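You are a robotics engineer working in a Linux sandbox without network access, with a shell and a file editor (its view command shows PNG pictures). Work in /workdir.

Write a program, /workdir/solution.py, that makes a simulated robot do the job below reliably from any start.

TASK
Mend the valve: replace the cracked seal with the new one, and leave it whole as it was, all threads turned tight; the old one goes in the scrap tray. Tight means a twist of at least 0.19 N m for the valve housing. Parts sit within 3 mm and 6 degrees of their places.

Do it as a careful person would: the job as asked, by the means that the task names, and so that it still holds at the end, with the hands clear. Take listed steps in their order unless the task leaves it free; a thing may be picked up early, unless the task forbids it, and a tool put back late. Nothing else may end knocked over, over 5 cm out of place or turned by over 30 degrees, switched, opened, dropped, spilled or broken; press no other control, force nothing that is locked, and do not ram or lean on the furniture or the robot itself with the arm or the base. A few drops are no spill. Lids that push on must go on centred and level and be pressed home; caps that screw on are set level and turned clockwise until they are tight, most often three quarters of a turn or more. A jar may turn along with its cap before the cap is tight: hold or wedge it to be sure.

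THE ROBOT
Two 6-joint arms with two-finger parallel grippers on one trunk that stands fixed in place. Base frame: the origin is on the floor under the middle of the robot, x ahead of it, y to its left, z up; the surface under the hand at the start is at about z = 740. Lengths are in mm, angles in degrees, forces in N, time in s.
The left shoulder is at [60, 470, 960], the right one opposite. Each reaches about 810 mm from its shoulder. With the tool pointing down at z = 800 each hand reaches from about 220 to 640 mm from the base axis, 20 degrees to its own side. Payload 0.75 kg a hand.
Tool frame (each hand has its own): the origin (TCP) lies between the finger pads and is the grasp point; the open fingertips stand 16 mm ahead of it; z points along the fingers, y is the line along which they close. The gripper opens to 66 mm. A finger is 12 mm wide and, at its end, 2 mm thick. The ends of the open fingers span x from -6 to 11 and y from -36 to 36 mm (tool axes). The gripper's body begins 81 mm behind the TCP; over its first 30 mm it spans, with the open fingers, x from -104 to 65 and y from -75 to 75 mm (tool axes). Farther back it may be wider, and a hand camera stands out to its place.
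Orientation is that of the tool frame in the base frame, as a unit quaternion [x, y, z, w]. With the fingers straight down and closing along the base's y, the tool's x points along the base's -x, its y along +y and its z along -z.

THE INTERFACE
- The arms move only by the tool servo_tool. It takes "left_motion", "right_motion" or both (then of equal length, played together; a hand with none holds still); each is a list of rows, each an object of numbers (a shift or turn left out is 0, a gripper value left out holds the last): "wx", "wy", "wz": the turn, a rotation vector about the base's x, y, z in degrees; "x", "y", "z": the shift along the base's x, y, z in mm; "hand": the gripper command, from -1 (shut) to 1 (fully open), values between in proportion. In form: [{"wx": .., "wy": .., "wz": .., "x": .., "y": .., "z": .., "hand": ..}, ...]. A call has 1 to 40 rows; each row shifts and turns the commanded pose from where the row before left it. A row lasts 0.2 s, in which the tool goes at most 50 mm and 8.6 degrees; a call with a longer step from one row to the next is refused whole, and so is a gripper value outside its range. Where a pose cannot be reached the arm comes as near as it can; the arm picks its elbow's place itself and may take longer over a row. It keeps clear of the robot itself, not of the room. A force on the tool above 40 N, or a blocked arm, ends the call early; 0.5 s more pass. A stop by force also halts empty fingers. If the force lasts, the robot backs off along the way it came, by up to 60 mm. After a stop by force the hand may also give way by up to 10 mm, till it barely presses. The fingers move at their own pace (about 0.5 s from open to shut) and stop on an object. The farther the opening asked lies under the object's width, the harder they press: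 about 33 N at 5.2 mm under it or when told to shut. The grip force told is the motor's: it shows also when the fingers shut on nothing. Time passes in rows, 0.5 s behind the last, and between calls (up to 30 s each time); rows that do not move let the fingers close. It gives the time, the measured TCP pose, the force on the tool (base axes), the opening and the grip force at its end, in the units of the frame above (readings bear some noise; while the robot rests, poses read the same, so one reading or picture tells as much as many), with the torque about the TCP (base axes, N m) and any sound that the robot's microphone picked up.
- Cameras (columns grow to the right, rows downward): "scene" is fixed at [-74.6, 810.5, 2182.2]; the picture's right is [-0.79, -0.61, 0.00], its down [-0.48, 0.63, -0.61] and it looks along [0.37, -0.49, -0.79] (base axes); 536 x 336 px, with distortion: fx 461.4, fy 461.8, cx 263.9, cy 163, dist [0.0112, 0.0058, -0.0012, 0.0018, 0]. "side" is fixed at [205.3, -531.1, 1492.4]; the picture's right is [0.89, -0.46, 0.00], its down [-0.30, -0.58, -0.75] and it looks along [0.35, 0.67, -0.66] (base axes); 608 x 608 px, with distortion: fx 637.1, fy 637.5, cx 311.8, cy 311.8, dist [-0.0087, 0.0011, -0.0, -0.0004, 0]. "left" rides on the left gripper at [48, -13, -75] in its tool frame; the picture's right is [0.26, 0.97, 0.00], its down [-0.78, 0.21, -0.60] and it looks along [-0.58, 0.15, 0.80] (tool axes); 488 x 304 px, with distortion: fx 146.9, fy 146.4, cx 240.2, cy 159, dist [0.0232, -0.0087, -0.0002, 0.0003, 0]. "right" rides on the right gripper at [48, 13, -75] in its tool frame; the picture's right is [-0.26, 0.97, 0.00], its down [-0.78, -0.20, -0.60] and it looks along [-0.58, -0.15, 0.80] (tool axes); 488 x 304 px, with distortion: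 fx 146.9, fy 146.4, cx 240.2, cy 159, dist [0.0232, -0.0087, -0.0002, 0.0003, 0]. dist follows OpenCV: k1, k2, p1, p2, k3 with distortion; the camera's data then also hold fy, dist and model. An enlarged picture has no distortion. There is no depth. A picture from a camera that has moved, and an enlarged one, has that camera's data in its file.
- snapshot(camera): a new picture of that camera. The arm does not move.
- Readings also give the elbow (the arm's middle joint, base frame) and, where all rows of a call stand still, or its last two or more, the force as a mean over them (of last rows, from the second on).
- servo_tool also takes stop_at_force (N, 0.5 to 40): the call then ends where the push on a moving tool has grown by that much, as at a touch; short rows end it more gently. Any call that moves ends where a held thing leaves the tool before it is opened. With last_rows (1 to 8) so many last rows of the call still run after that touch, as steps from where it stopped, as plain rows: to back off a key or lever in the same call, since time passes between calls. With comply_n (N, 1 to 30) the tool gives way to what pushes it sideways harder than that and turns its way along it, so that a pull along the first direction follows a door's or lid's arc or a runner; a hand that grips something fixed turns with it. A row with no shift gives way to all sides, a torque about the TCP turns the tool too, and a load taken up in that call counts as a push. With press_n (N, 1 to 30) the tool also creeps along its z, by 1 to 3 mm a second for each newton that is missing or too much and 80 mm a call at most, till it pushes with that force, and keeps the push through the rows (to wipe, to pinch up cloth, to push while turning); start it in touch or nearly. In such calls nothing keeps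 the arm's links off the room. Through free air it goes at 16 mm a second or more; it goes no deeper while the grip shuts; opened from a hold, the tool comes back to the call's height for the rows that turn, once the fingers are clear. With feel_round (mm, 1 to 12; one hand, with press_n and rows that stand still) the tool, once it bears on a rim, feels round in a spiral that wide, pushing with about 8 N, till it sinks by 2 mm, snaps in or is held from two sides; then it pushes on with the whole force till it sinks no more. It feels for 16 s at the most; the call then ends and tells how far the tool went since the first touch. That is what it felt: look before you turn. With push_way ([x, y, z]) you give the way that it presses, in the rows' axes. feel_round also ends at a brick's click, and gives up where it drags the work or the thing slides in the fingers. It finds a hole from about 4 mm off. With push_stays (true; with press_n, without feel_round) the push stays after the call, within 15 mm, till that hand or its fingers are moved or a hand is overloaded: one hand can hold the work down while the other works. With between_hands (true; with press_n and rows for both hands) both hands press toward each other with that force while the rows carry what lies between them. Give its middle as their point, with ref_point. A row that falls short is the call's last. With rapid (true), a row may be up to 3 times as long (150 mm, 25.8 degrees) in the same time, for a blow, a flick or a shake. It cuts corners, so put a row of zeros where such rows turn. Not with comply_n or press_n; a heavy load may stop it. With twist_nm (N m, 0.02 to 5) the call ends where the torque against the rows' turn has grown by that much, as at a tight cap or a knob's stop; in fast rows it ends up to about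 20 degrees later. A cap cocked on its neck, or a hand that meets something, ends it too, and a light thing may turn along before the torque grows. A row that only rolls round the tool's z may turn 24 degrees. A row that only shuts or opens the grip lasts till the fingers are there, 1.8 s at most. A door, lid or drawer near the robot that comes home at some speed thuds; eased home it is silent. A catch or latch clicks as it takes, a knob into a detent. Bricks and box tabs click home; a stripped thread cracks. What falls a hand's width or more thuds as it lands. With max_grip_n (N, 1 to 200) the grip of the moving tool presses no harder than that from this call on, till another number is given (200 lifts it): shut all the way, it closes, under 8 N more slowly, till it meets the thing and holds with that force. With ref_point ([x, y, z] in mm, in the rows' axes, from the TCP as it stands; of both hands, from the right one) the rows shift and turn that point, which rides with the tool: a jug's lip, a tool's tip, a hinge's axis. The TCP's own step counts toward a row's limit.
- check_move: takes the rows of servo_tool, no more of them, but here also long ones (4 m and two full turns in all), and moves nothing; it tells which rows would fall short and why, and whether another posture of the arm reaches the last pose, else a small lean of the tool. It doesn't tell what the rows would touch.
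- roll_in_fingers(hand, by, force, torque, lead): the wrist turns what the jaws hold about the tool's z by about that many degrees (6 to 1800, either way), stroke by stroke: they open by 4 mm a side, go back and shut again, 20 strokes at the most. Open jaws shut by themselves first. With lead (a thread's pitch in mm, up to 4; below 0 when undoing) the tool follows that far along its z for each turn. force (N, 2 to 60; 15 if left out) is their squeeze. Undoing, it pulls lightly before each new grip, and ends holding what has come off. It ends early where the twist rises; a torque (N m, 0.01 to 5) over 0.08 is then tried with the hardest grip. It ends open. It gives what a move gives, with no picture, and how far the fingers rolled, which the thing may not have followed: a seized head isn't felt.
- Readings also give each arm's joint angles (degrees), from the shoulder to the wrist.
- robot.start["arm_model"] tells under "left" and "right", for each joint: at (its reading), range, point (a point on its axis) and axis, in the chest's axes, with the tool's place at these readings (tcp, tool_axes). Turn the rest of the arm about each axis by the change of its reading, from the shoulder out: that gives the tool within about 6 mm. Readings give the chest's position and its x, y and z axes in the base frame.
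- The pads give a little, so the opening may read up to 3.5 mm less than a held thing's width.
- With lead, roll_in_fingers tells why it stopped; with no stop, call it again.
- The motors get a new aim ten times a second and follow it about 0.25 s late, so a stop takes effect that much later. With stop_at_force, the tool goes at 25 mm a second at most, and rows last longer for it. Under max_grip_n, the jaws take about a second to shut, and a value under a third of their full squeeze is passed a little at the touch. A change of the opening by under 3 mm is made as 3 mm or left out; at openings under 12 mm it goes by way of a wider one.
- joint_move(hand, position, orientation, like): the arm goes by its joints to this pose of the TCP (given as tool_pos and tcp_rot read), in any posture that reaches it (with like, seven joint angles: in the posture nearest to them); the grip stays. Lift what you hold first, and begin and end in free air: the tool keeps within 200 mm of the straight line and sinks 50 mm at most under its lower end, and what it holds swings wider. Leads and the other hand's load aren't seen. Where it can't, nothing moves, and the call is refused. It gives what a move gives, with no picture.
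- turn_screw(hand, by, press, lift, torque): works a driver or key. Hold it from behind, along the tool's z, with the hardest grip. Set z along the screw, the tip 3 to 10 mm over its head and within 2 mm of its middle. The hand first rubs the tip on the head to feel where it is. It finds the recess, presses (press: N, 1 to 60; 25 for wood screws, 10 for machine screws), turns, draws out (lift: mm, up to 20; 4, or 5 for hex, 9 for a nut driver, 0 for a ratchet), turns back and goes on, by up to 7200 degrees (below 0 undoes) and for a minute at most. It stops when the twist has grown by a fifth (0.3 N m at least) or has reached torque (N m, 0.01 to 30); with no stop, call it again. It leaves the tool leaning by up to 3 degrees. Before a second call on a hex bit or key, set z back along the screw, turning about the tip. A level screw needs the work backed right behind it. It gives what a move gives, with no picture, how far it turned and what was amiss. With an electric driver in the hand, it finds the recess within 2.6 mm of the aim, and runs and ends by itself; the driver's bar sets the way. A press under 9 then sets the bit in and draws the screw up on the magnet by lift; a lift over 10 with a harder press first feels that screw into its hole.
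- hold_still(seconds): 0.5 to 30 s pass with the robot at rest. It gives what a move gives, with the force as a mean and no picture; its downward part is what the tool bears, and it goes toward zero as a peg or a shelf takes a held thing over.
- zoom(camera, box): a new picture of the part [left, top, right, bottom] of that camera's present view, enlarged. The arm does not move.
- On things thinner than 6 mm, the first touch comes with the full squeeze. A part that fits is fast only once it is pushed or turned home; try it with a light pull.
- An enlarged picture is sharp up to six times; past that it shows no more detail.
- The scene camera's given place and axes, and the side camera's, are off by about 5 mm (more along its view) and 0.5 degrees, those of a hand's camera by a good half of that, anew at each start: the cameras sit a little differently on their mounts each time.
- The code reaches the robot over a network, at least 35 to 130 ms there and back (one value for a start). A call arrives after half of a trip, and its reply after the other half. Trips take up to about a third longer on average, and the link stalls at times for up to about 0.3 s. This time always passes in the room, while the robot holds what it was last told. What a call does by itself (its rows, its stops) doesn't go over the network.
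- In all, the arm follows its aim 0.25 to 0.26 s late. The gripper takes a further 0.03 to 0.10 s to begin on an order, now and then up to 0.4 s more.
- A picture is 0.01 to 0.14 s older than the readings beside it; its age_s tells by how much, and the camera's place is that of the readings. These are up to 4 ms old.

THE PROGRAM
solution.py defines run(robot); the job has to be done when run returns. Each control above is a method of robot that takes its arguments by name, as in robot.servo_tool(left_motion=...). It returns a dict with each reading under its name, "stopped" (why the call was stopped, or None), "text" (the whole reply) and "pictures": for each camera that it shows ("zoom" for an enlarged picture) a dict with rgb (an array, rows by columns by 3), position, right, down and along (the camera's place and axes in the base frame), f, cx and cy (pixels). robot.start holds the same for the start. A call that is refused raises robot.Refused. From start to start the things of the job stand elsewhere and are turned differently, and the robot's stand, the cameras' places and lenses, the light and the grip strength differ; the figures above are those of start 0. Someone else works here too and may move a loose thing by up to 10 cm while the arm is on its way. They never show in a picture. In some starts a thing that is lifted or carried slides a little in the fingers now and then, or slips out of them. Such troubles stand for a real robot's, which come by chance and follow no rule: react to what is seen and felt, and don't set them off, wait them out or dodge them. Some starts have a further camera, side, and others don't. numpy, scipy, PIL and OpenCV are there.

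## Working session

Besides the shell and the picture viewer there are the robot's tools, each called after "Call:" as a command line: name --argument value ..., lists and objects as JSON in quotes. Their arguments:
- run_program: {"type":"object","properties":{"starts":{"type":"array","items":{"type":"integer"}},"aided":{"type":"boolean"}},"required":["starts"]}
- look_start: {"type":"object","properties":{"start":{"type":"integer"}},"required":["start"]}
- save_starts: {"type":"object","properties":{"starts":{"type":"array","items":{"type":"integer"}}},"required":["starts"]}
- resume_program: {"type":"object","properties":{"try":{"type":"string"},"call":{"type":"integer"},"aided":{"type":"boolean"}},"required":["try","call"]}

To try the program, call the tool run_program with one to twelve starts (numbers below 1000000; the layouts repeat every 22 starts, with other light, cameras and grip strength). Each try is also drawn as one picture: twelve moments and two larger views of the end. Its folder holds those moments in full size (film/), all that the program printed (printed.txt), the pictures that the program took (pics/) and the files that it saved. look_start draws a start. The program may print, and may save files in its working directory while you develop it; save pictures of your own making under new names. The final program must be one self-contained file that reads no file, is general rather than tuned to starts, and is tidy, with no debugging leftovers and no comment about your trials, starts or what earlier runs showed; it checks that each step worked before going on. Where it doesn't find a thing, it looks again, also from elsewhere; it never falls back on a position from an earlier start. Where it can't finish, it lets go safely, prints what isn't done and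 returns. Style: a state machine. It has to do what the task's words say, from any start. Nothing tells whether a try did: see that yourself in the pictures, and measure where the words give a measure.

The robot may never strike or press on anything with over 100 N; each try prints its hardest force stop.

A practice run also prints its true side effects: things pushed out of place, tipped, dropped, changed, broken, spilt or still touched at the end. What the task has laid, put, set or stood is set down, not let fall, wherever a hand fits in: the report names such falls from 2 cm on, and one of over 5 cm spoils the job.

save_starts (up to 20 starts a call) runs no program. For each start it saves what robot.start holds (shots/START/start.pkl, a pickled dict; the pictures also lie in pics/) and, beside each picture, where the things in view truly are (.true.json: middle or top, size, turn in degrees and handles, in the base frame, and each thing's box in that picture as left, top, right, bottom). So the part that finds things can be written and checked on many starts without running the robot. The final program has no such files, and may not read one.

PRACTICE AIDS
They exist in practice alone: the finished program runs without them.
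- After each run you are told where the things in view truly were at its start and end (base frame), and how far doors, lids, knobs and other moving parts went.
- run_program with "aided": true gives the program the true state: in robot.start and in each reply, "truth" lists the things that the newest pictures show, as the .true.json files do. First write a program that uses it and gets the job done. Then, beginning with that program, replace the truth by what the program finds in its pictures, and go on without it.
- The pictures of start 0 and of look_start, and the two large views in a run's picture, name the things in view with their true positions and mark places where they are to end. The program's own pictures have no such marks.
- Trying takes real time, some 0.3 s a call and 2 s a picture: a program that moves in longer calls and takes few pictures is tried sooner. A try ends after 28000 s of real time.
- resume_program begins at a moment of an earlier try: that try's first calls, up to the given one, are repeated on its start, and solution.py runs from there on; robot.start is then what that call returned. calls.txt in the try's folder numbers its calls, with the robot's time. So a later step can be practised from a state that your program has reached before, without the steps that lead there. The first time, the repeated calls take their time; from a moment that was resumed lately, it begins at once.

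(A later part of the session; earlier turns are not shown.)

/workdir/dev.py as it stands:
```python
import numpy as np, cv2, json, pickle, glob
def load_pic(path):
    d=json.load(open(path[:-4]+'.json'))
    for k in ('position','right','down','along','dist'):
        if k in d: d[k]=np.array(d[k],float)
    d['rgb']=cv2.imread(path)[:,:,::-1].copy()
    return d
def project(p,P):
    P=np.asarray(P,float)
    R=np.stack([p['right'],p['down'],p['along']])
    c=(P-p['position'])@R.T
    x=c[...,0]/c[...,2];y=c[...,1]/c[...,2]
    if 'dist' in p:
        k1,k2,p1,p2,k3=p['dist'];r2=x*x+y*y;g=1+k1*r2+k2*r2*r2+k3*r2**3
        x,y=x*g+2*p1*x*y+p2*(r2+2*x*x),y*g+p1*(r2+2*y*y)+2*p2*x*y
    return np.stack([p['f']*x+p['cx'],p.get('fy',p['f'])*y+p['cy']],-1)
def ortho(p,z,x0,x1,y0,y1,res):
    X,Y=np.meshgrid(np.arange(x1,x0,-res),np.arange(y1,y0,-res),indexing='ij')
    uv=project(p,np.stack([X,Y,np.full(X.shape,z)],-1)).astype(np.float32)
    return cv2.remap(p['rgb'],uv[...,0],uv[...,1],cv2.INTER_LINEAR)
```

View /workdir/runs/004_start0/pics/049_left.png

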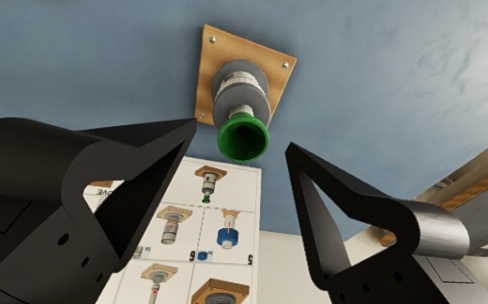

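View /workdir/runs/004_start0/pics/051_zoom.png

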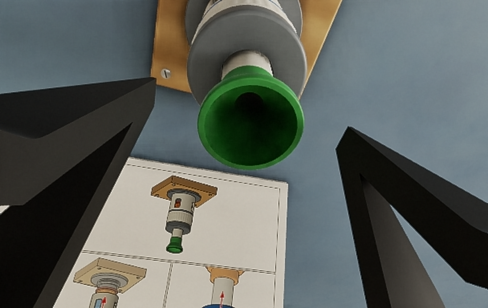

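View /workdir/runs/004_start0/pics/052_zoom.png

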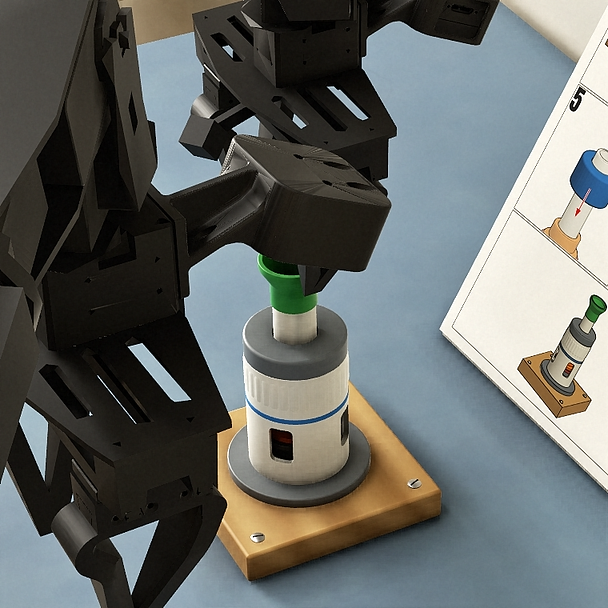

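View /workdir/runs/004_start0/pics/054_left.png

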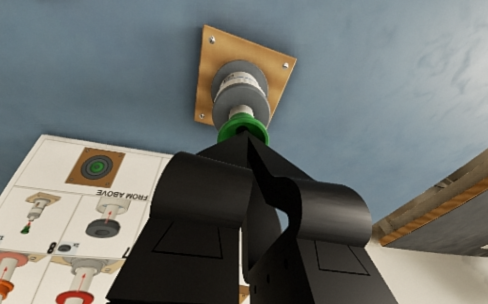

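```bash
cd /workdir; cat > kin.py <<'E'
import numpy as np
from scipy.spatial.transform import Rotation as Rot
IDX=[0,1,3,4,5,6]
class Kin:
    def __init__(s,start,side):
        m=start['arm_model'][side]; c=np.array(start['chest position'])
        s.at=np.array(m['at'])[IDX]; s.pt=np.array(m['point'])[IDX]+c
        s.ax=np.array(m['axis'])[IDX]; s.ax/=np.linalg.norm(s.ax,axis=1)[:,None]
        s.tcp=np.array(m['tcp'])+c; s.R=Rot.from_matrix(np.array(m['tool_axes']).T).as_matrix()
    def fk(s,q):
        R=np.eye(3); t=np.zeros(3); A=[];P=[]
        for i in range(6):
            A.append(R@s.ax[i]); P.append(R@s.pt[i]+t)
            Ri=Rot.from_rotvec(s.ax[i]*np.radians(q[i]-s.at[i])).as_matrix()
            t=t+R@(s.pt[i]-Ri@s.pt[i]); R=R@Ri
        p=R@s.tcp+t; A=np.array(A);P=np.array(P)
        J=np.vstack([np.cross(A,p-P).T*np.pi/180,A.T])
        return p,R@s.R,J
    def ik(s,p,R,q):
        q=np.array(q,float)
        for _ in range(50):
            a,B,J=s.fk(q); e=np.r_[p-a,Rot.from_matrix(R@B.T).as_rotvec(degrees=True)]
            d=np.linalg.solve(J.T@J+1e-4*np.eye(6),J.T@e); m=np.abs(d).max()
            q+=d*min(1,10/max(m,1e-9))
            if m<1e-4: break
        return q
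    def joints(s,r,side):
        q=np.array(r[side+'_joint angles'])[IDX]; p=np.array(r[side+'_tool_pos']); R=Rot.from_quat(r[side+'_tcp_rot']).as_matrix()
        a,B,J=s.fk(q); e=np.r_[p-a,Rot.from_matrix(R@B.T).as_rotvec(degrees=True)]
        W=np.r_[[1/.15]*3,[1/.05]*3]
        return q+np.linalg.solve((J.T*W**2)@J+np.eye(6)/.04**2,(J.T*W**2)@e)
    def tau(s,r,side,q):
        J=s.fk(q)[2]; F=np.array(r.get(side+'_mean force',r[side+'_wrist_force'])); M=np.array(r[side+'_moment'])
        return -(J[:3].T@F*180/np.pi/1000+J[3:].T@M)
E
cat > exp.py <<'E'
import pickle
def run(robot):
    s=robot.start; K=Kin(s,'left'); log=[]
    st=dict(p=np.array(s['left_tool_pos']),R=Rot.from_quat(s['left_tcp_rot']).as_matrix())
    q=K.joints(s,'left')
    def to(p,R,n,tag,still=0):
        d=(p-st['p'])/n; w=Rot.from_matrix(R@st['R'].T).as_rotvec(degrees=True)/n
        r=robot.servo_tool(left_motion=[dict(x=d[0],y=d[1],z=d[2],wx=w[0],wy=w[1],wz=w[2])]*n+[dict(x=0)]*still)
        st['p']=p;st['R']=R
        log.append((tag,p,R,{k:v for k,v in r.items() if k not in('pictures','truth')}))
    R0=np.diag([-1.,1,-1]); p0=np.array([480,430,900.])
    to(p0,R0,10,'go'); q0=K.ik(p0,R0,q)
    for j in range(6):
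        amp=[2,3,1.5,3,3,3][j]
        for v in list(np.arange(1,7)/6)+list(np.arange(5,-7,-1)/6)+list(np.arange(-5,1)/6):
            qq=q0.copy(); qq[j]+=v*amp; p,R,_=K.fk(qq); to(p,R,1,'j%d'%j)
    for a,d in enumerate(np.eye(3)):
        for sg in (1,-1,-1,1):
            to(st['p']+sg*d*30,R0,3,'lin%d'%a); to(st['p'],R0,3,'rest')
    pickle.dump((s['arm_model'],s['chest position'],log),open('log.pkl','wb'))
E
cat kin.py exp.py > solution.py
```

```text
(no output)
```

Call:
run_program --starts '[0]'

```text
start 0: the program ran to its end; ended at 138 s after 169 calls; force stops 0; side effects: none; picture: runs/005_start0/film.png
truly, at the start (base frame, mm): valve piston middle [570.0, 260.0, 822.0], turned -90.0 degrees; new seal middle [489.0, 21.0, 762.0], turned -112.0 degrees; backing collar middle [570.0, 260.0, 799.0], turned -90.0 degrees; valve housing middle [570.0, 260.0, 804.0], turned -90.0 degrees; housing lid middle [570.0, 260.0, 845.0], turned -90.0 degrees; overflow funnel middle [570.0, 260.0, 884.0], turned -90.0 degrees; scrap top [570.0, -230.0, 744.0], turned -90.0 degrees; seal stand middle [489.0, 21.0, 753.0], turned -112.0 degrees; scrap tray middle [570.0, -230.0, 752.0], turned -90.0 degrees
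truly, at the end (base frame, mm): valve piston middle [570.0, 260.0, 822.0], turned -90.0 degrees; new seal middle [489.0, 21.0, 762.0], turned -112.0 degrees; backing collar middle [570.0, 260.0, 799.0], turned -90.0 degrees; valve housing middle [570.0, 260.0, 804.0], turned -90.0 degrees; housing lid middle [570.0, 260.0, 845.0], turned -90.0 degrees; overflow funnel middle [570.0, 260.0, 884.0], turned -90.0 degrees; scrap top [570.0, -230.0, 744.0], turned -90.0 degrees; seal stand middle [489.0, 21.0, 753.0], turned -112.0 degrees; scrap tray middle [570.0, -230.0, 752.0], turned -90.0 degrees; leaflet middle [824.0, 149.0, 873.0], turned -87.0 degrees
```

```bash
cd /workdir; python3 -c "import matplotlib; print(matplotlib.__version__)"; cat > an1.py <<'E'
from kin import *
import pickle
am,c,log=pickle.load(open('runs/005_start0/log.pkl','rb'))
K=Kin({'arm_model':am,'chest position':c},'left')
np.set_printoptions(precision=2,suppress=True,linewidth=200)
for tag,p,R,r in log:
    q=K.joints(r,'left'); qc=K.ik(p,R,q); t=K.tau(r,'left',q)
    if tag[0]=='j':
        j=int(tag[1]); 
        if j==0 or j==1 or j==2: print(tag,'cmd %.2f q %.2f err %.2f tau %.2f'%(qc[j],q[j],qc[j]-q[j],t[j]), qc-q)
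        else: print(tag,'%.2f %.2f %.2f %.2f'%(qc[j],q[j],qc[j]-q[j],t[j]),end=' | ')
    else: print(tag,qc-q,t,np.array(r['left_tool_pos'])-p)
E
python3 an1.py
```

```text
go [-0.03  1.67 -0.87 -0.23  0.01  0.31] [-0.13  2.04  2.07 -0.    0.23 -0.  ] [-3.3 -0.6  8.1]
j0 cmd 5.80 q 5.49 err 0.30 tau 0.66 [ 0.3   1.44 -0.87 -0.23  0.2   0.31]
j0 cmd 6.13 q 5.72 err 0.41 tau 0.34 [ 0.41  1.35 -0.92 -0.5   0.25  0.37]
j0 cmd 6.46 q 6.23 err 0.23 tau 0.33 [ 0.23  1.15 -0.97 -0.32  0.27  0.3 ]
j0 cmd 6.80 q 6.50 err 0.29 tau 0.03 [ 0.29  1.15 -0.97 -0.3   0.31  0.22]
j0 cmd 7.13 q 6.76 err 0.37 tau 0.30 [ 0.37  1.17 -0.99 -0.29  0.3   0.21]
j0 cmd 7.46 q 7.14 err 0.33 tau 0.08 [ 0.33  1.12 -0.98 -0.3   0.29  0.25]
j0 cmd 7.13 q 7.02 err 0.11 tau -0.13 [ 0.11  1.08 -0.97 -0.31  0.39  0.42]
j0 cmd 6.80 q 6.79 err 0.01 tau -0.38 [ 0.01  1.09 -1.   -0.3   0.45  0.41]
j0 cmd 6.46 q 6.41 err 0.06 tau -0.15 [ 0.06  1.08 -1.   -0.3   0.46  0.43]
j0 cmd 6.13 q 6.13 err 0.00 tau -0.16 [ 0.    1.07 -1.01 -0.32  0.46  0.41]
j0 cmd 5.80 q 5.79 err 0.00 tau -0.40 [ 0.    1.08 -1.06 -0.31  0.49  0.4 ]
j0 cmd 5.46 q 5.52 err -0.06 tau -0.34 [-0.06  1.06 -1.08 -0.29  0.5   0.35]
j0 cmd 5.13 q 5.11 err 0.02 tau -0.23 [ 0.02  1.03 -1.07 -0.3   0.49  0.34]
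j0 cmd 4.80 q 4.86 err -0.06 tau -0.26 [-0.06  1.05 -1.1  -0.31  0.47  0.35]
j0 cmd 4.46 q 4.39 err 0.08 tau 0.05 [ 0.08  1.02 -1.11 -0.31  0.49  0.31]
j0 cmd 4.13 q 4.10 err 0.03 tau -0.17 [ 0.03  1.05 -1.1  -0.3   0.51  0.33]
j0 cmd 3.80 q 3.81 err -0.01 tau -0.44 [-0.01  0.99 -1.07 -0.29  0.48  0.35]
j0 cmd 3.46 q 3.46 err 0.01 tau -0.33 [ 0.01  0.98 -1.07 -0.28  0.52  0.31]
j0 cmd 3.80 q 3.52 err 0.28 tau 0.09 [ 0.28  0.98 -1.07 -0.3   0.53  0.33]
j0 cmd 4.13 q 3.83 err 0.30 tau 0.48 [ 0.3   0.97 -1.08 -0.3   0.49  0.35]
j0 cmd 4.46 q 4.07 err 0.39 tau 0.44 [ 0.39  0.98 -1.08 -0.31  0.53  0.3 ]
j0 cmd 4.80 q 4.41 err 0.38 tau 0.10 [ 0.38  0.95 -1.06 -0.3   0.51  0.34]
j0 cmd 5.13 q 4.72 err 0.41 tau 0.19 [ 0.41  0.98 -1.09 -0.27  0.52  0.41]
j0 cmd 5.46 q 5.19 err 0.28 tau 0.34 [ 0.28  0.97 -1.09 -0.31  0.49  0.41]
j1 cmd 18.65 q 17.59 err 1.06 tau -0.69 [ 0.24  1.06 -1.09 -0.26  0.37  0.39]
j1 cmd 19.15 q 18.18 err 0.97 tau -0.02 [ 0.25  0.97 -1.02 -0.32  0.24  0.41]
j1 cmd 19.65 q 18.38 err 1.27 tau 1.55 [ 0.25  1.27 -1.   -0.31  0.68  0.41]
j1 cmd 20.15 q 18.94 err 1.21 tau 1.08 [ 0.23  1.21 -1.02 -0.28  0.66  0.33]
j1 cmd 20.65 q 19.51 err 1.13 tau 0.71 [ 0.16  1.13 -1.   -0.28  0.58  0.35]
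j1 cmd 21.15 q 20.09 err 1.06 tau -0.33 [ 0.16  1.06 -1.   -0.26  0.47  0.35]
j1 cmd 20.65 q 20.10 err 0.55 tau -0.95 [ 0.16  0.55 -1.01 -0.27  0.37  0.35]
j1 cmd 20.15 q 20.11 err 0.04 tau -1.39 [ 0.15  0.04 -0.99 -0.27  0.38  0.34]
j1 cmd 19.65 q 20.09 err -0.44 tau -1.09 [ 0.16 -0.44 -1.01 -0.27  0.37  0.35]
j1 cmd 19.15 q 20.06 err -0.91 tau -1.08 [ 0.16 -0.91 -0.97 -0.28  0.49  0.41]
j1 cmd 18.65 q 19.71 err -1.06 tau -2.33 [ 0.15 -1.06 -0.97 -0.31  0.51  0.41]
j1 cmd 18.15 q 19.34 err -1.19 tau -1.68 [ 0.16 -1.19 -0.96 -0.3   0.48  0.41]
j1 cmd 17.65 q 18.65 err -1.00 tau -2.02 [ 0.15 -1.   -0.96 -0.32  0.38  0.41]
j1 cmd 17.15 q 18.17 err -1.02 tau -2.32 [ 0.23 -1.02 -1.   -0.32  0.38  0.5 ]
j1 cmd 16.65 q 17.84 err -1.19 tau -2.67 [ 0.25 -1.19 -0.96 -0.34  0.37  0.52]
j1 cmd 16.15 q 17.32 err -1.17 tau -2.80 [ 0.22 -1.17 -0.91 -0.21  0.31  0.53]
j1 cmd 15.65 q 16.49 err -0.84 tau -0.99 [ 0.23 -0.84 -0.89 -0.22  0.47  0.53]
j1 cmd 15.15 q 16.08 err -0.94 tau -1.59 [ 0.23 -0.94 -0.9  -0.2   0.48  0.53]
j1 cmd 15.65 q 16.08 err -0.43 tau -0.26 [ 0.24 -0.43 -0.9  -0.24  0.48  0.54]
j1 cmd 16.15 q 16.06 err 0.09 tau 0.35 [ 0.24  0.09 -0.91 -0.24  0.47  0.54]
j1 cmd 16.65 q 16.07 err 0.58 tau -0.69 [ 0.2   0.58 -0.9  -0.22  0.3   0.52]
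j1 cmd 17.15 q 16.07 err 1.08 tau 0.31 [ 0.2   1.08 -0.92 -0.22  0.36  0.52]
j1 cmd 17.65 q 16.53 err 1.12 tau 0.65 [ 0.22  1.12 -0.93 -0.22  0.38  0.53]
j1 cmd 18.15 q 17.03 err 1.11 tau 0.95 [ 0.22  1.11 -0.91 -0.21  0.36  0.52]
j2 cmd 97.05 q 97.76 err -0.71 tau 1.92 [ 0.21  1.08 -0.71 -0.21  0.39  0.52]
j2 cmd 97.30 q 97.96 err -0.66 tau -0.00 [ 0.22  1.01 -0.66 -0.21  0.46  0.53]
j2 cmd 97.55 q 98.19 err -0.64 tau 2.10 [ 0.2   0.97 -0.64 -0.23  0.48  0.52]
j2 cmd 97.80 q 98.50 err -0.70 tau 0.04 [ 0.21  0.97 -0.7  -0.23  0.5   0.53]
j2 cmd 98.05 q 98.93 err -0.88 tau 2.51 [ 0.2   0.98 -0.88 -0.2   0.57  0.52]
j2 cmd 98.30 q 99.10 err -0.80 tau -1.14 [ 0.21  0.96 -0.8  -0.21  0.47  0.52]
j2 cmd 98.05 q 99.08 err -1.03 tau -1.58 [ 0.2   0.95 -1.03 -0.21  0.41  0.52]
j2 cmd 97.80 q 99.00 err -1.19 tau -4.53 [ 0.18  0.88 -1.19 -0.2   0.36  0.51]
j2 cmd 97.55 q 98.90 err -1.35 tau -2.61 [ 0.19  0.84 -1.35 -0.19  0.38  0.51]
j2 cmd 97.30 q 98.57 err -1.27 tau -4.59 [ 0.19  0.87 -1.27 -0.22  0.43  0.52]
j2 cmd 97.05 q 98.36 err -1.31 tau -2.54 [ 0.2   0.83 -1.31 -0.21  0.42  0.52]
j2 cmd 96.80 q 98.18 err -1.37 tau -3.71 [ 0.17  0.8  -1.37 -0.22  0.38  0.51]
j2 cmd 96.55 q 97.89 err -1.33 tau -4.09 [ 0.19  0.79 -1.33 -0.2   0.36  0.51]
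j2 cmd 96.30 q 97.61 err -1.31 tau -4.15 [ 0.18  0.78 -1.31 -0.2   0.38  0.51]
j2 cmd 96.05 q 97.48 err -1.43 tau -3.95 [ 0.16  0.81 -1.43 -0.2   0.37  0.5 ]
j2 cmd 95.80 q 97.16 err -1.36 tau -4.03 [ 0.17  0.77 -1.36 -0.19  0.37  0.5 ]
j2 cmd 95.55 q 97.00 err -1.44 tau -3.38 [ 0.17  0.78 -1.44 -0.23  0.38  0.51]
j2 cmd 95.30 q 96.62 err -1.32 tau -2.69 [ 0.17  0.77 -1.32 -0.21  0.36  0.51]
j2 cmd 95.55 q 96.61 err -1.06 tau 0.42 [ 0.17  0.77 -1.06 -0.21  0.36  0.51]
j2 cmd 95.80 q 96.60 err -0.79 tau -0.38 [ 0.17  0.75 -0.79 -0.21  0.38  0.51]
j2 cmd 96.05 q 96.81 err -0.75 tau 2.63 [ 0.17  0.74 -0.75 -0.22  0.41  0.51]
j2 cmd 96.30 q 97.09 err -0.78 tau 2.57 [ 0.17  0.74 -0.78 -0.23  0.5   0.51]
j2 cmd 96.55 q 97.37 err -0.81 tau 2.32 [ 0.17  0.77 -0.81 -0.23  0.51  0.51]
j2 cmd 96.80 q 97.66 err -0.86 tau 2.96 [ 0.18  0.76 -0.86 -0.24  0.57  0.52]
j3 0.51 0.59 -0.08 0.20 | j3 1.01 1.03 -0.01 0.23 | j3 1.51 1.43 0.08 0.18 | j3 2.01 1.93 0.08 0.06 | j3 2.51 2.41 0.10 0.07 | j3 3.01 2.92 0.10 -0.00 | j3 2.51 2.92 -0.41 -0.26 | j3 2.01 2.72 -0.71 -0.26 | j3 1.51 2.03 -0.52 -0.07 | j3 1.01 1.35 -0.34 -0.02 | j3 0.51 1.13 -0.62 -0.12 | j3 0.01 0.61 -0.60 -0.30 | j3 -0.49 -0.12 -0.37 0.03 | j3 -0.99 -0.70 -0.29 0.18 | j3 -1.49 -0.71 -0.78 -0.33 | j3 -1.99 -1.28 -0.70 -0.03 | j3 -2.49 -1.92 -0.57 -0.13 | j3 -2.99 -2.50 -0.49 -0.02 | j3 -2.49 -2.25 -0.24 0.03 | j3 -1.99 -2.00 0.01 0.06 | j3 -1.49 -1.57 0.08 0.14 | j3 -0.99 -0.98 -0.01 0.21 | j3 -0.49 -0.50 0.01 0.11 | j3 0.01 0.14 -0.12 0.11 | j4 65.60 64.56 1.03 1.57 | j4 66.10 65.19 0.90 0.57 | j4 66.60 66.05 0.54 -0.85 | j4 67.10 66.09 1.01 0.68 | j4 67.60 67.02 0.58 -0.61 | j4 68.10 67.12 0.98 0.90 | j4 67.60 67.13 0.47 -1.21 | j4 67.10 66.94 0.16 -0.68 | j4 66.60 66.84 -0.24 -2.28 | j4 66.10 65.92 0.17 -0.91 | j4 65.60 65.82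 -0.22 -2.03 | j4 65.10 64.73 0.37 -0.16 | j4 64.60 64.49 0.11 -0.55 | j4 64.10 64.13 -0.03 -1.58 | j4 63.60 63.12 0.48 0.53 | j4 63.10 63.01 0.09 -0.73 | j4 62.60 62.01 0.59 0.80 | j4 62.10 61.89 0.20 -0.55 | j4 62.60 62.00 0.60 -0.85 | j4 63.10 62.04 1.06 1.51 | j4 63.60 62.91 0.69 0.19 | j4 64.10 62.91 1.19 1.65 | j4 64.60 63.72 0.87 0.15 | j4 65.10 64.61 0.49 -0.64 | j5 5.92 5.31 0.61 0.07 | j5 6.42 5.59 0.83 0.03 | j5 6.92 6.42 0.50 0.05 | j5 7.42 6.64 0.78 0.04 | j5 7.92 7.42 0.50 0.08 | j5 8.42 8.09 0.33 0.02 | j5 7.92 7.51 0.40 -0.02 | j5 7.42 7.50 -0.08 -0.03 | j5 6.92 7.48 -0.56 -0.07 | j5 6.42 6.27 0.15 0.00 | j5 5.92 6.23 -0.31 -0.09 | j5 5.42 5.43 -0.01 -0.01 | j5 4.92 5.02 -0.10 -0.02 | j5 4.42 4.52 -0.10 -0.02 | j5 3.92 3.61 0.31 0.00 | j5 3.42 3.63 -0.21 -0.02 | j5 2.92 2.50 0.42 -0.03 | j5 2.42 2.13 0.29 0.00 | j5 2.92 2.44 0.48 -0.01 | j5 3.42 2.79 0.62 0.01 | j5 3.92 2.99 0.93 -0.02 | j5 4.42 4.08 0.34 0.10 | j5 4.92 4.12 0.80 0.06 | j5 5.42 5.09 0.33 0.00 | lin0 [-0.07  1.09 -1.73 -0.2   0.96  0.04] [-0.24 -1.21 -4.63 -0.12 -2.49 -0.04] [-5.1 -0.7  0.2]
rest [-0.01  0.99 -1.53 -0.2   0.97  0.06] [-0.3  -1.25 -4.74 -0.15 -2.58 -0.03] [-4.1 -0.4  0.4]
lin0 [ 0.24 -1.1  -0.6  -0.17  0.36  0.42] [ 0.31 -0.19  4.15  0.2   2.7   0.03] [ -3.4   1.5 -10.7]
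rest [ 0.24 -1.03 -0.71 -0.18  0.38  0.42] [0.21 0.19 4.56 0.15 2.78 0.05] [ -3.9   1.5 -10.8]
lin0 [ 0.26 -0.56 -0.77 -0.17  0.18  0.44] [0.35 0.16 4.19 0.19 2.41 0.04] [-4.3  1.6 -7.2]
rest [ 0.24 -0.46 -0.9  -0.16  0.18  0.37] [0.27 0.03 4.28 0.2  2.54 0.08] [-5.1  1.6 -7.1]
lin0 [-0.02  1.21 -1.81 -0.18  0.99  0.04] [ 0.19 -0.98 -4.76  0.08 -2.57 -0.03] [-5.6 -0.1  0.2]
rest [-0.03  1.12 -1.68 -0.19  0.99  0.03] [-0.22 -1.09 -4.47 -0.13 -2.29 -0.03] [-4.9 -0.3  0.3]
lin1 [-0.01  0.78 -1.11 -0.2   0.71  0.16] [ 0.02  0.13 -0.75  0.06 -0.43 -0.01] [-3.1 -0.6  0.5]
rest [ 0.08  0.77 -1.12 -0.23  0.71  0.22] [-0.26  0.61  0.27 -0.02  0.02  0.02] [-3.2 -0.1  0.4]
lin1 [ 0.28  0.96 -1.39 -0.2   0.8   0.5 ] [ 0.25 -1.07 -4.52  0.15 -2.36  0.02] [-4.   1.8  0.5]
rest [ 0.23  0.91 -1.3  -0.2   0.8   0.42] [ 0.32 -1.06 -4.43  0.18 -2.3   0.02] [-3.7  1.3  0.6]
lin1 [ 0.18  1.14 -1.72 -0.2   0.96  0.31] [ 0.43 -1.26 -5.08  0.13 -2.65 -0.  ] [-5.1  1.5  0.3]
rest [ 0.16  1.13 -1.69 -0.19  0.97  0.24] [ 0.2  -1.03 -4.43  0.05 -2.33  0.01] [-4.8  1.3  0.4]
lin1 [-0.07  0.42 -0.86 -0.22  0.52  0.02] [ 0.01  1.29  2.75 -0.03  1.2  -0.02] [-2.8 -1.  -0.9]
rest [-0.03  0.43 -0.97 -0.2   0.58  0.03] [-0.21  1.3   2.95 -0.08  1.31 -0.  ] [-3.2 -0.5 -1.3]
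lin2 [-0.02 -0.83 -1.71 -0.17  0.97  0.03] [-0.03 -2.93 -1.77  0.03  0.44  0.03] [ -6.3  -0.  -14.4]
rest [ 0.   -0.8  -1.63 -0.18  0.95  0.04] [-0.21 -3.02 -1.91 -0.08  0.35 -0.01] [ -6.   -0.1 -13.7]
lin2 [ 0.02  1.29 -0.84 -0.18  0.3   0.05] [-0.06  1.88  1.78 -0.03  0.1  -0.01] [-2.4 -0.2  5.6]
rest [ 0.    1.23 -0.92 -0.19  0.35  0.04] [-0.15  1.9   1.56 -0.1  -0.06 -0.04] [-2.8 -0.4  4.7]
lin2 [ 0.04  1.06 -0.64 -0.19  0.27  0.12] [ 0.1   2.02  1.95  0.04  0.21 -0.03] [-1.4 -0.2  4.9]
rest [ 0.04  1.02 -0.72 -0.19  0.36  0.12] [0.06 2.12 1.86 0.02 0.09 0.02] [-1.4 -0.2  4.2]
lin2 [ 0.06 -0.9  -1.57 -0.18  0.89  0.13] [-0.25 -3.02 -1.96 -0.09  0.26 -0.03] [ -7.    0.6 -13.8]
rest [ 0.07 -0.85 -1.52 -0.17  0.78  0.13] [-0.13 -3.1  -1.97 -0.06  0.32 -0.03] [ -7.1   0.7 -13.3]Traceback (most recent call last):
  File "<string>", line 1, in <module>
    import matplotlib; print(matplotlib.__version__)
    ^^^^^^^^^^^^^^^^^
ModuleNotFoundError: No module named 'matplotlib'
```

```bash
cd /workdir; cat > exp.py <<'E'
import pickle
def project(p,P):
    P=np.asarray(P,float)
    c=(P-p['position'])@np.stack([p['right'],p['down'],p['along']]).T
    return np.stack([p['f']*c[...,0]/c[...,2]+p['cx'],p['f']*c[...,1]/c[...,2]+p['cy']],-1)
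def run(robot):
    s=robot.start; K=Kin(s,'left'); log=[]
    V=np.array([t for t in s['truth'] if t['name']=='valve housing'][0]['centre'])*[1,1,0]
    st=dict(p=np.array(s['left_tool_pos']),R=Rot.from_quat(s['left_tcp_rot']).as_matrix())
    def keep(tag,r): log.append((tag,{k:v for k,v in r.items() if k not in('truth',)}))
    for cam in ('side','scene'):
        u=project(s['pictures'][cam],V+[0,0,810]); d=np.linalg.norm(V+[0,0,810]-s['pictures'][cam]['position']); h=105*s['pictures'][cam]['f']/d
        keep(cam,robot.zoom(camera=cam,box=[int(x) for x in (u[0]-h,u[1]-h,u[0]+h,u[1]+h)]))
    def to(p,R,hand=1):
        d=(p-st['p']); w=Rot.from_matrix(R@st['R'].T).as_rotvec(degrees=True)
        n=int(max(np.linalg.norm(d)/20,np.linalg.norm(w)/6,2))+1; d/=n; w/=n
        r=robot.servo_tool(left_motion=[dict(x=d[0],y=d[1],z=d[2],wx=w[0],wy=w[1],wz=w[2],hand=hand)]*n+[dict(x=0)])
        st['p']=p;st['R']=R; keep('move',r)
    R0=np.diag([-1.,1,-1])
    def look(off,yaw,lean,hand=1):
        R=Rot.from_euler('yz',[-lean,yaw],degrees=True).as_matrix()@R0
        to(V+off,R,hand)
        keep('zoom',robot.zoom(camera='left',box=[120,10,370,190]))
    look(np.array([-10,0,990.]),0,0); keep('snap',robot.snapshot(camera='left'))
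    look(np.array([0,0,945.]),0,0)
    look(np.array([0,0,990.]),0,0)
    look(np.array([0,0,945.]),0,0)
    look(np.array([0,20,945.]),0,0)
    look(np.array([0,0,945.]),0,0)
    look(np.array([0,-20,945.]),0,0)
    look(np.array([0,0,945.]),0,0)
    look(np.array([-20,0,945.]),0,0)
    look(np.array([0,0,945.]),0,0)
    look(np.array([0,0,945.]),-30,0)
    look(np.array([0,0,945.]),30,0)
    look(np.array([0,0,945.]),70,0)
    look(np.array([0,0,945.]),0,0)
    look(np.array([-60,0,945.]),0,0)
    look(np.array([-60,0,900.]),0,0)
    look(np.array([-90,0,850.]),0,0)
    look(np.array([-90,0,850.]),0,15)
    look(np.array([-60,0,900.]),0,15)
    look(np.array([-20,0,945.]),0,15)
    look(np.array([-30,0,945.]),0,30)
    look(np.array([-100,100,900.]),-45,0)
    look(np.array([-100,-60,900.]),30,0)
    to(V+np.array([-100,200,850.]),R0)
    for h in (1,.5,0,-.5,-1):
        to(st['p'],R0,h); keep('fingers',robot.snapshot(camera='left')); keep('fingerzoom',robot.zoom(camera='left',box=[160,95,330,200]))
    pickle.dump(({k:v for k,v in s.items()},log),open('log.pkl','wb'))
E
cat kin.py exp.py > solution.py
```

```text
(no output)
```

Call:
run_program --starts '[1,13,15]' --aided true

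```text
start 1: the program ran to its end; ended at 55 s after 65 calls; force stops 0; side effects: none; picture: runs/006_start1/film.png
truly, at the start (base frame, mm): valve piston middle [520.0, 310.0, 822.0], turned -90.0 degrees; new seal middle [532.0, 38.0, 762.0], turned -80.0 degrees; valve housing middle [520.0, 310.0, 804.0], turned -90.0 degrees; housing lid middle [520.0, 310.0, 845.0], turned -90.0 degrees; overflow funnel middle [520.0, 310.0, 884.0], turned -90.0 degrees; cracked seal middle [520.0, 310.0, 789.0], turned -90.0 degrees; scrap top [520.0, -180.0, 744.0], turned -90.0 degrees; seal stand middle [532.0, 38.0, 753.0], turned -80.0 degrees; scrap tray middle [520.0, -180.0, 752.0], turned -90.0 degrees
truly, at the end (base frame, mm): valve piston middle [520.0, 310.0, 822.0], turned -90.0 degrees; new seal middle [532.0, 38.0, 762.0], turned -80.0 degrees; backing collar middle [520.0, 310.0, 799.0], turned -90.0 degrees; valve housing middle [520.0, 310.0, 804.0], turned -90.0 degrees; housing lid middle [520.0, 310.0, 845.0], turned -90.0 degrees; overflow funnel middle [520.0, 310.0, 884.0], turned -90.0 degrees; cracked seal middle [520.0, 310.0, 789.0], turned -90.0 degrees; scrap top [520.0, -180.0, 744.0], turned -90.0 degrees; seal stand middle [532.0, 38.0, 753.0], turned -80.0 degrees; scrap tray middle [520.0, -180.0, 752.0], turned -90.0 degrees

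start 13: the program ran to its end; ended at 56 s after 65 calls; force stops 0; side effects: none; picture: runs/006_start13/film.png
truly, at the start (base frame, mm): valve piston middle [470.0, 310.0, 822.0], turned -90.0 degrees; new seal middle [475.0, 83.0, 762.0], turned -67.0 degrees; valve housing middle [470.0, 310.0, 804.0], turned -90.0 degrees; housing lid middle [470.0, 310.0, 845.0], turned -90.0 degrees; overflow funnel middle [470.0, 310.0, 884.0], turned -90.0 degrees; scrap top [470.0, -180.0, 744.0], turned -90.0 degrees; scrap tray middle [470.0, -180.0, 752.0], turned -90.0 degrees
truly, at the end (base frame, mm): valve piston middle [470.0, 310.0, 822.0], turned -90.0 degrees; new seal middle [475.0, 83.0, 762.0], turned -67.0 degrees; backing collar middle [470.0, 310.0, 799.0], turned -90.0 degrees; valve housing middle [470.0, 310.0, 804.0], turned -90.0 degrees; housing lid middle [470.0, 310.0, 845.0], turned -90.0 degrees; overflow funnel middle [470.0, 310.0, 884.0], turned -90.0 degrees; cracked seal middle [470.0, 310.0, 789.0], turned -90.0 degrees; scrap top [470.0, -180.0, 744.0], turned -90.0 degrees; scrap tray middle [470.0, -180.0, 752.0], turned -90.0 degrees

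start 15: the program ran to its end; ended at 58 s after 65 calls; force stops 0; side effects: none; picture: runs/006_start15/film.png
truly, at the start (base frame, mm): valve piston middle [570.0, 310.0, 822.0], turned -90.0 degrees; new seal middle [603.0, 35.0, 762.0], turned -88.0 degrees; valve housing middle [570.0, 310.0, 804.0], turned -90.0 degrees; housing lid middle [570.0, 310.0, 845.0], turned -90.0 degrees; overflow funnel middle [570.0, 310.0, 884.0], turned -90.0 degrees; cracked seal middle [570.0, 310.0, 789.0], turned -90.0 degrees; scrap top [570.0, -180.0, 744.0], turned -90.0 degrees; seal stand middle [603.0, 35.0, 753.0], turned -88.0 degrees
truly, at the end (base frame, mm): valve piston middle [570.0, 310.0, 822.0], turned -90.0 degrees; new seal middle [603.0, 35.0, 762.0], turned -88.0 degrees; backing collar middle [570.0, 310.0, 799.0], turned -90.0 degrees; valve housing middle [570.0, 310.0, 804.0], turned -90.0 degrees; housing lid middle [570.0, 310.0, 845.0], turned -90.0 degrees; overflow funnel middle [570.0, 310.0, 884.0], turned -90.0 degrees; cracked seal middle [570.0, 310.0, 789.0], turned -90.0 degrees; scrap top [570.0, -180.0, 744.0], turned -90.0 degrees; seal stand middle [603.0, 35.0, 753.0], turned -88.0 degrees
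```

```bash
cd /workdir; ls runs; ls runs/*start13/pics/*.png | tr '\n' ' '
```

```text
003_start0
004_start0
005_start0
006_start1
006_start13
006_start15
runs/006_start13/pics/000_left.png runs/006_start13/pics/000_right.png runs/006_start13/pics/000_scene.png runs/006_start13/pics/000_side.png runs/006_start13/pics/001_zoom.png runs/006_start13/pics/002_zoom.png runs/006_start13/pics/004_zoom.png runs/006_start13/pics/005_left.png runs/006_start13/pics/007_zoom.png runs/006_start13/pics/010_zoom.png runs/006_start13/pics/012_zoom.png runs/006_start13/pics/014_zoom.png runs/006_start13/pics/016_zoom.png runs/006_start13/pics/019_zoom.png runs/006_start13/pics/021_zoom.png runs/006_start13/pics/023_zoom.png runs/006_start13/pics/025_zoom.png runs/006_start13/pics/028_zoom.png runs/006_start13/pics/030_zoom.png runs/006_start13/pics/033_zoom.png runs/006_start13/pics/035_zoom.png runs/006_start13/pics/037_zoom.png runs/006_start13/pics/040_zoom.png runs/006_start13/pics/042_zoom.png runs/006_start13/pics/044_zoom.png runs/006_start13/pics/047_zoom.png runs/006_start13/pics/049_zoom.png runs/006_start13/pics/051_zoom.png runs/006_start13/pics/054_zoom.png runs/006_start13/pics/056_zoom.png runs/006_start13/pics/060_left.png runs/006_start13/pics/061_zoom.png runs/006_start13/pics/063_left.png runs/006_start13/pics/064_zoom.png runs/006_start13/pics/066_left.png runs/006_start13/pics/067_zoom.png runs/006_start13/pics/070_left.png runs/006_start13/pics/071_zoom.png runs/006_start13/pics/073_left.png runs/006_start13/pics/074_zoom.png 
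```

```bash
cd /workdir; cat >> dev.py <<'E'
def sheet(ims,cols,path,scale=1,labels=None):
    h=max(i.shape[0] for i in ims);w=max(i.shape[1] for i in ims)
    out=np.zeros(((len(ims)+cols-1)//cols*h,cols*w,3),np.uint8)
    for k,i in enumerate(ims):
        i=np.ascontiguousarray(i)
        if labels: i=i.copy(); cv2.putText(i,str(labels[k]),(4,16),0,0.55,(255,255,0),1,cv2.LINE_AA)
        out[k//cols*h:k//cols*h+i.shape[0],k%cols*w:k%cols*w+i.shape[1]]=i
    if scale!=1: out=cv2.resize(out,None,fx=scale,fy=scale,interpolation=cv2.INTER_AREA if scale<1 else cv2.INTER_CUBIC)
    cv2.imwrite(path,out[:,:,::-1])
E
python3 -c "
from dev import *
s,log=pickle.load(open('runs/006_start13/log.pkl','rb'))
ims=[r['pictures']['zoom']['rgb'] for t,r in log if t=='zoom']
f=[r['pictures']['zoom']['rgb'] for t,r in log if t=='fingerzoom']
sheet([ims[i] for i in (0,1,10,12,14,15,16,17,18,20,21,22)]+f[:1]+f[2:3]+f[4:],3,'pics/a.png')
sheet([r['pictures']['zoom']['rgb'] for t,r in log if t=='side'],1,'pics/b.png',1.6)
"
```

```text
(no output)
```

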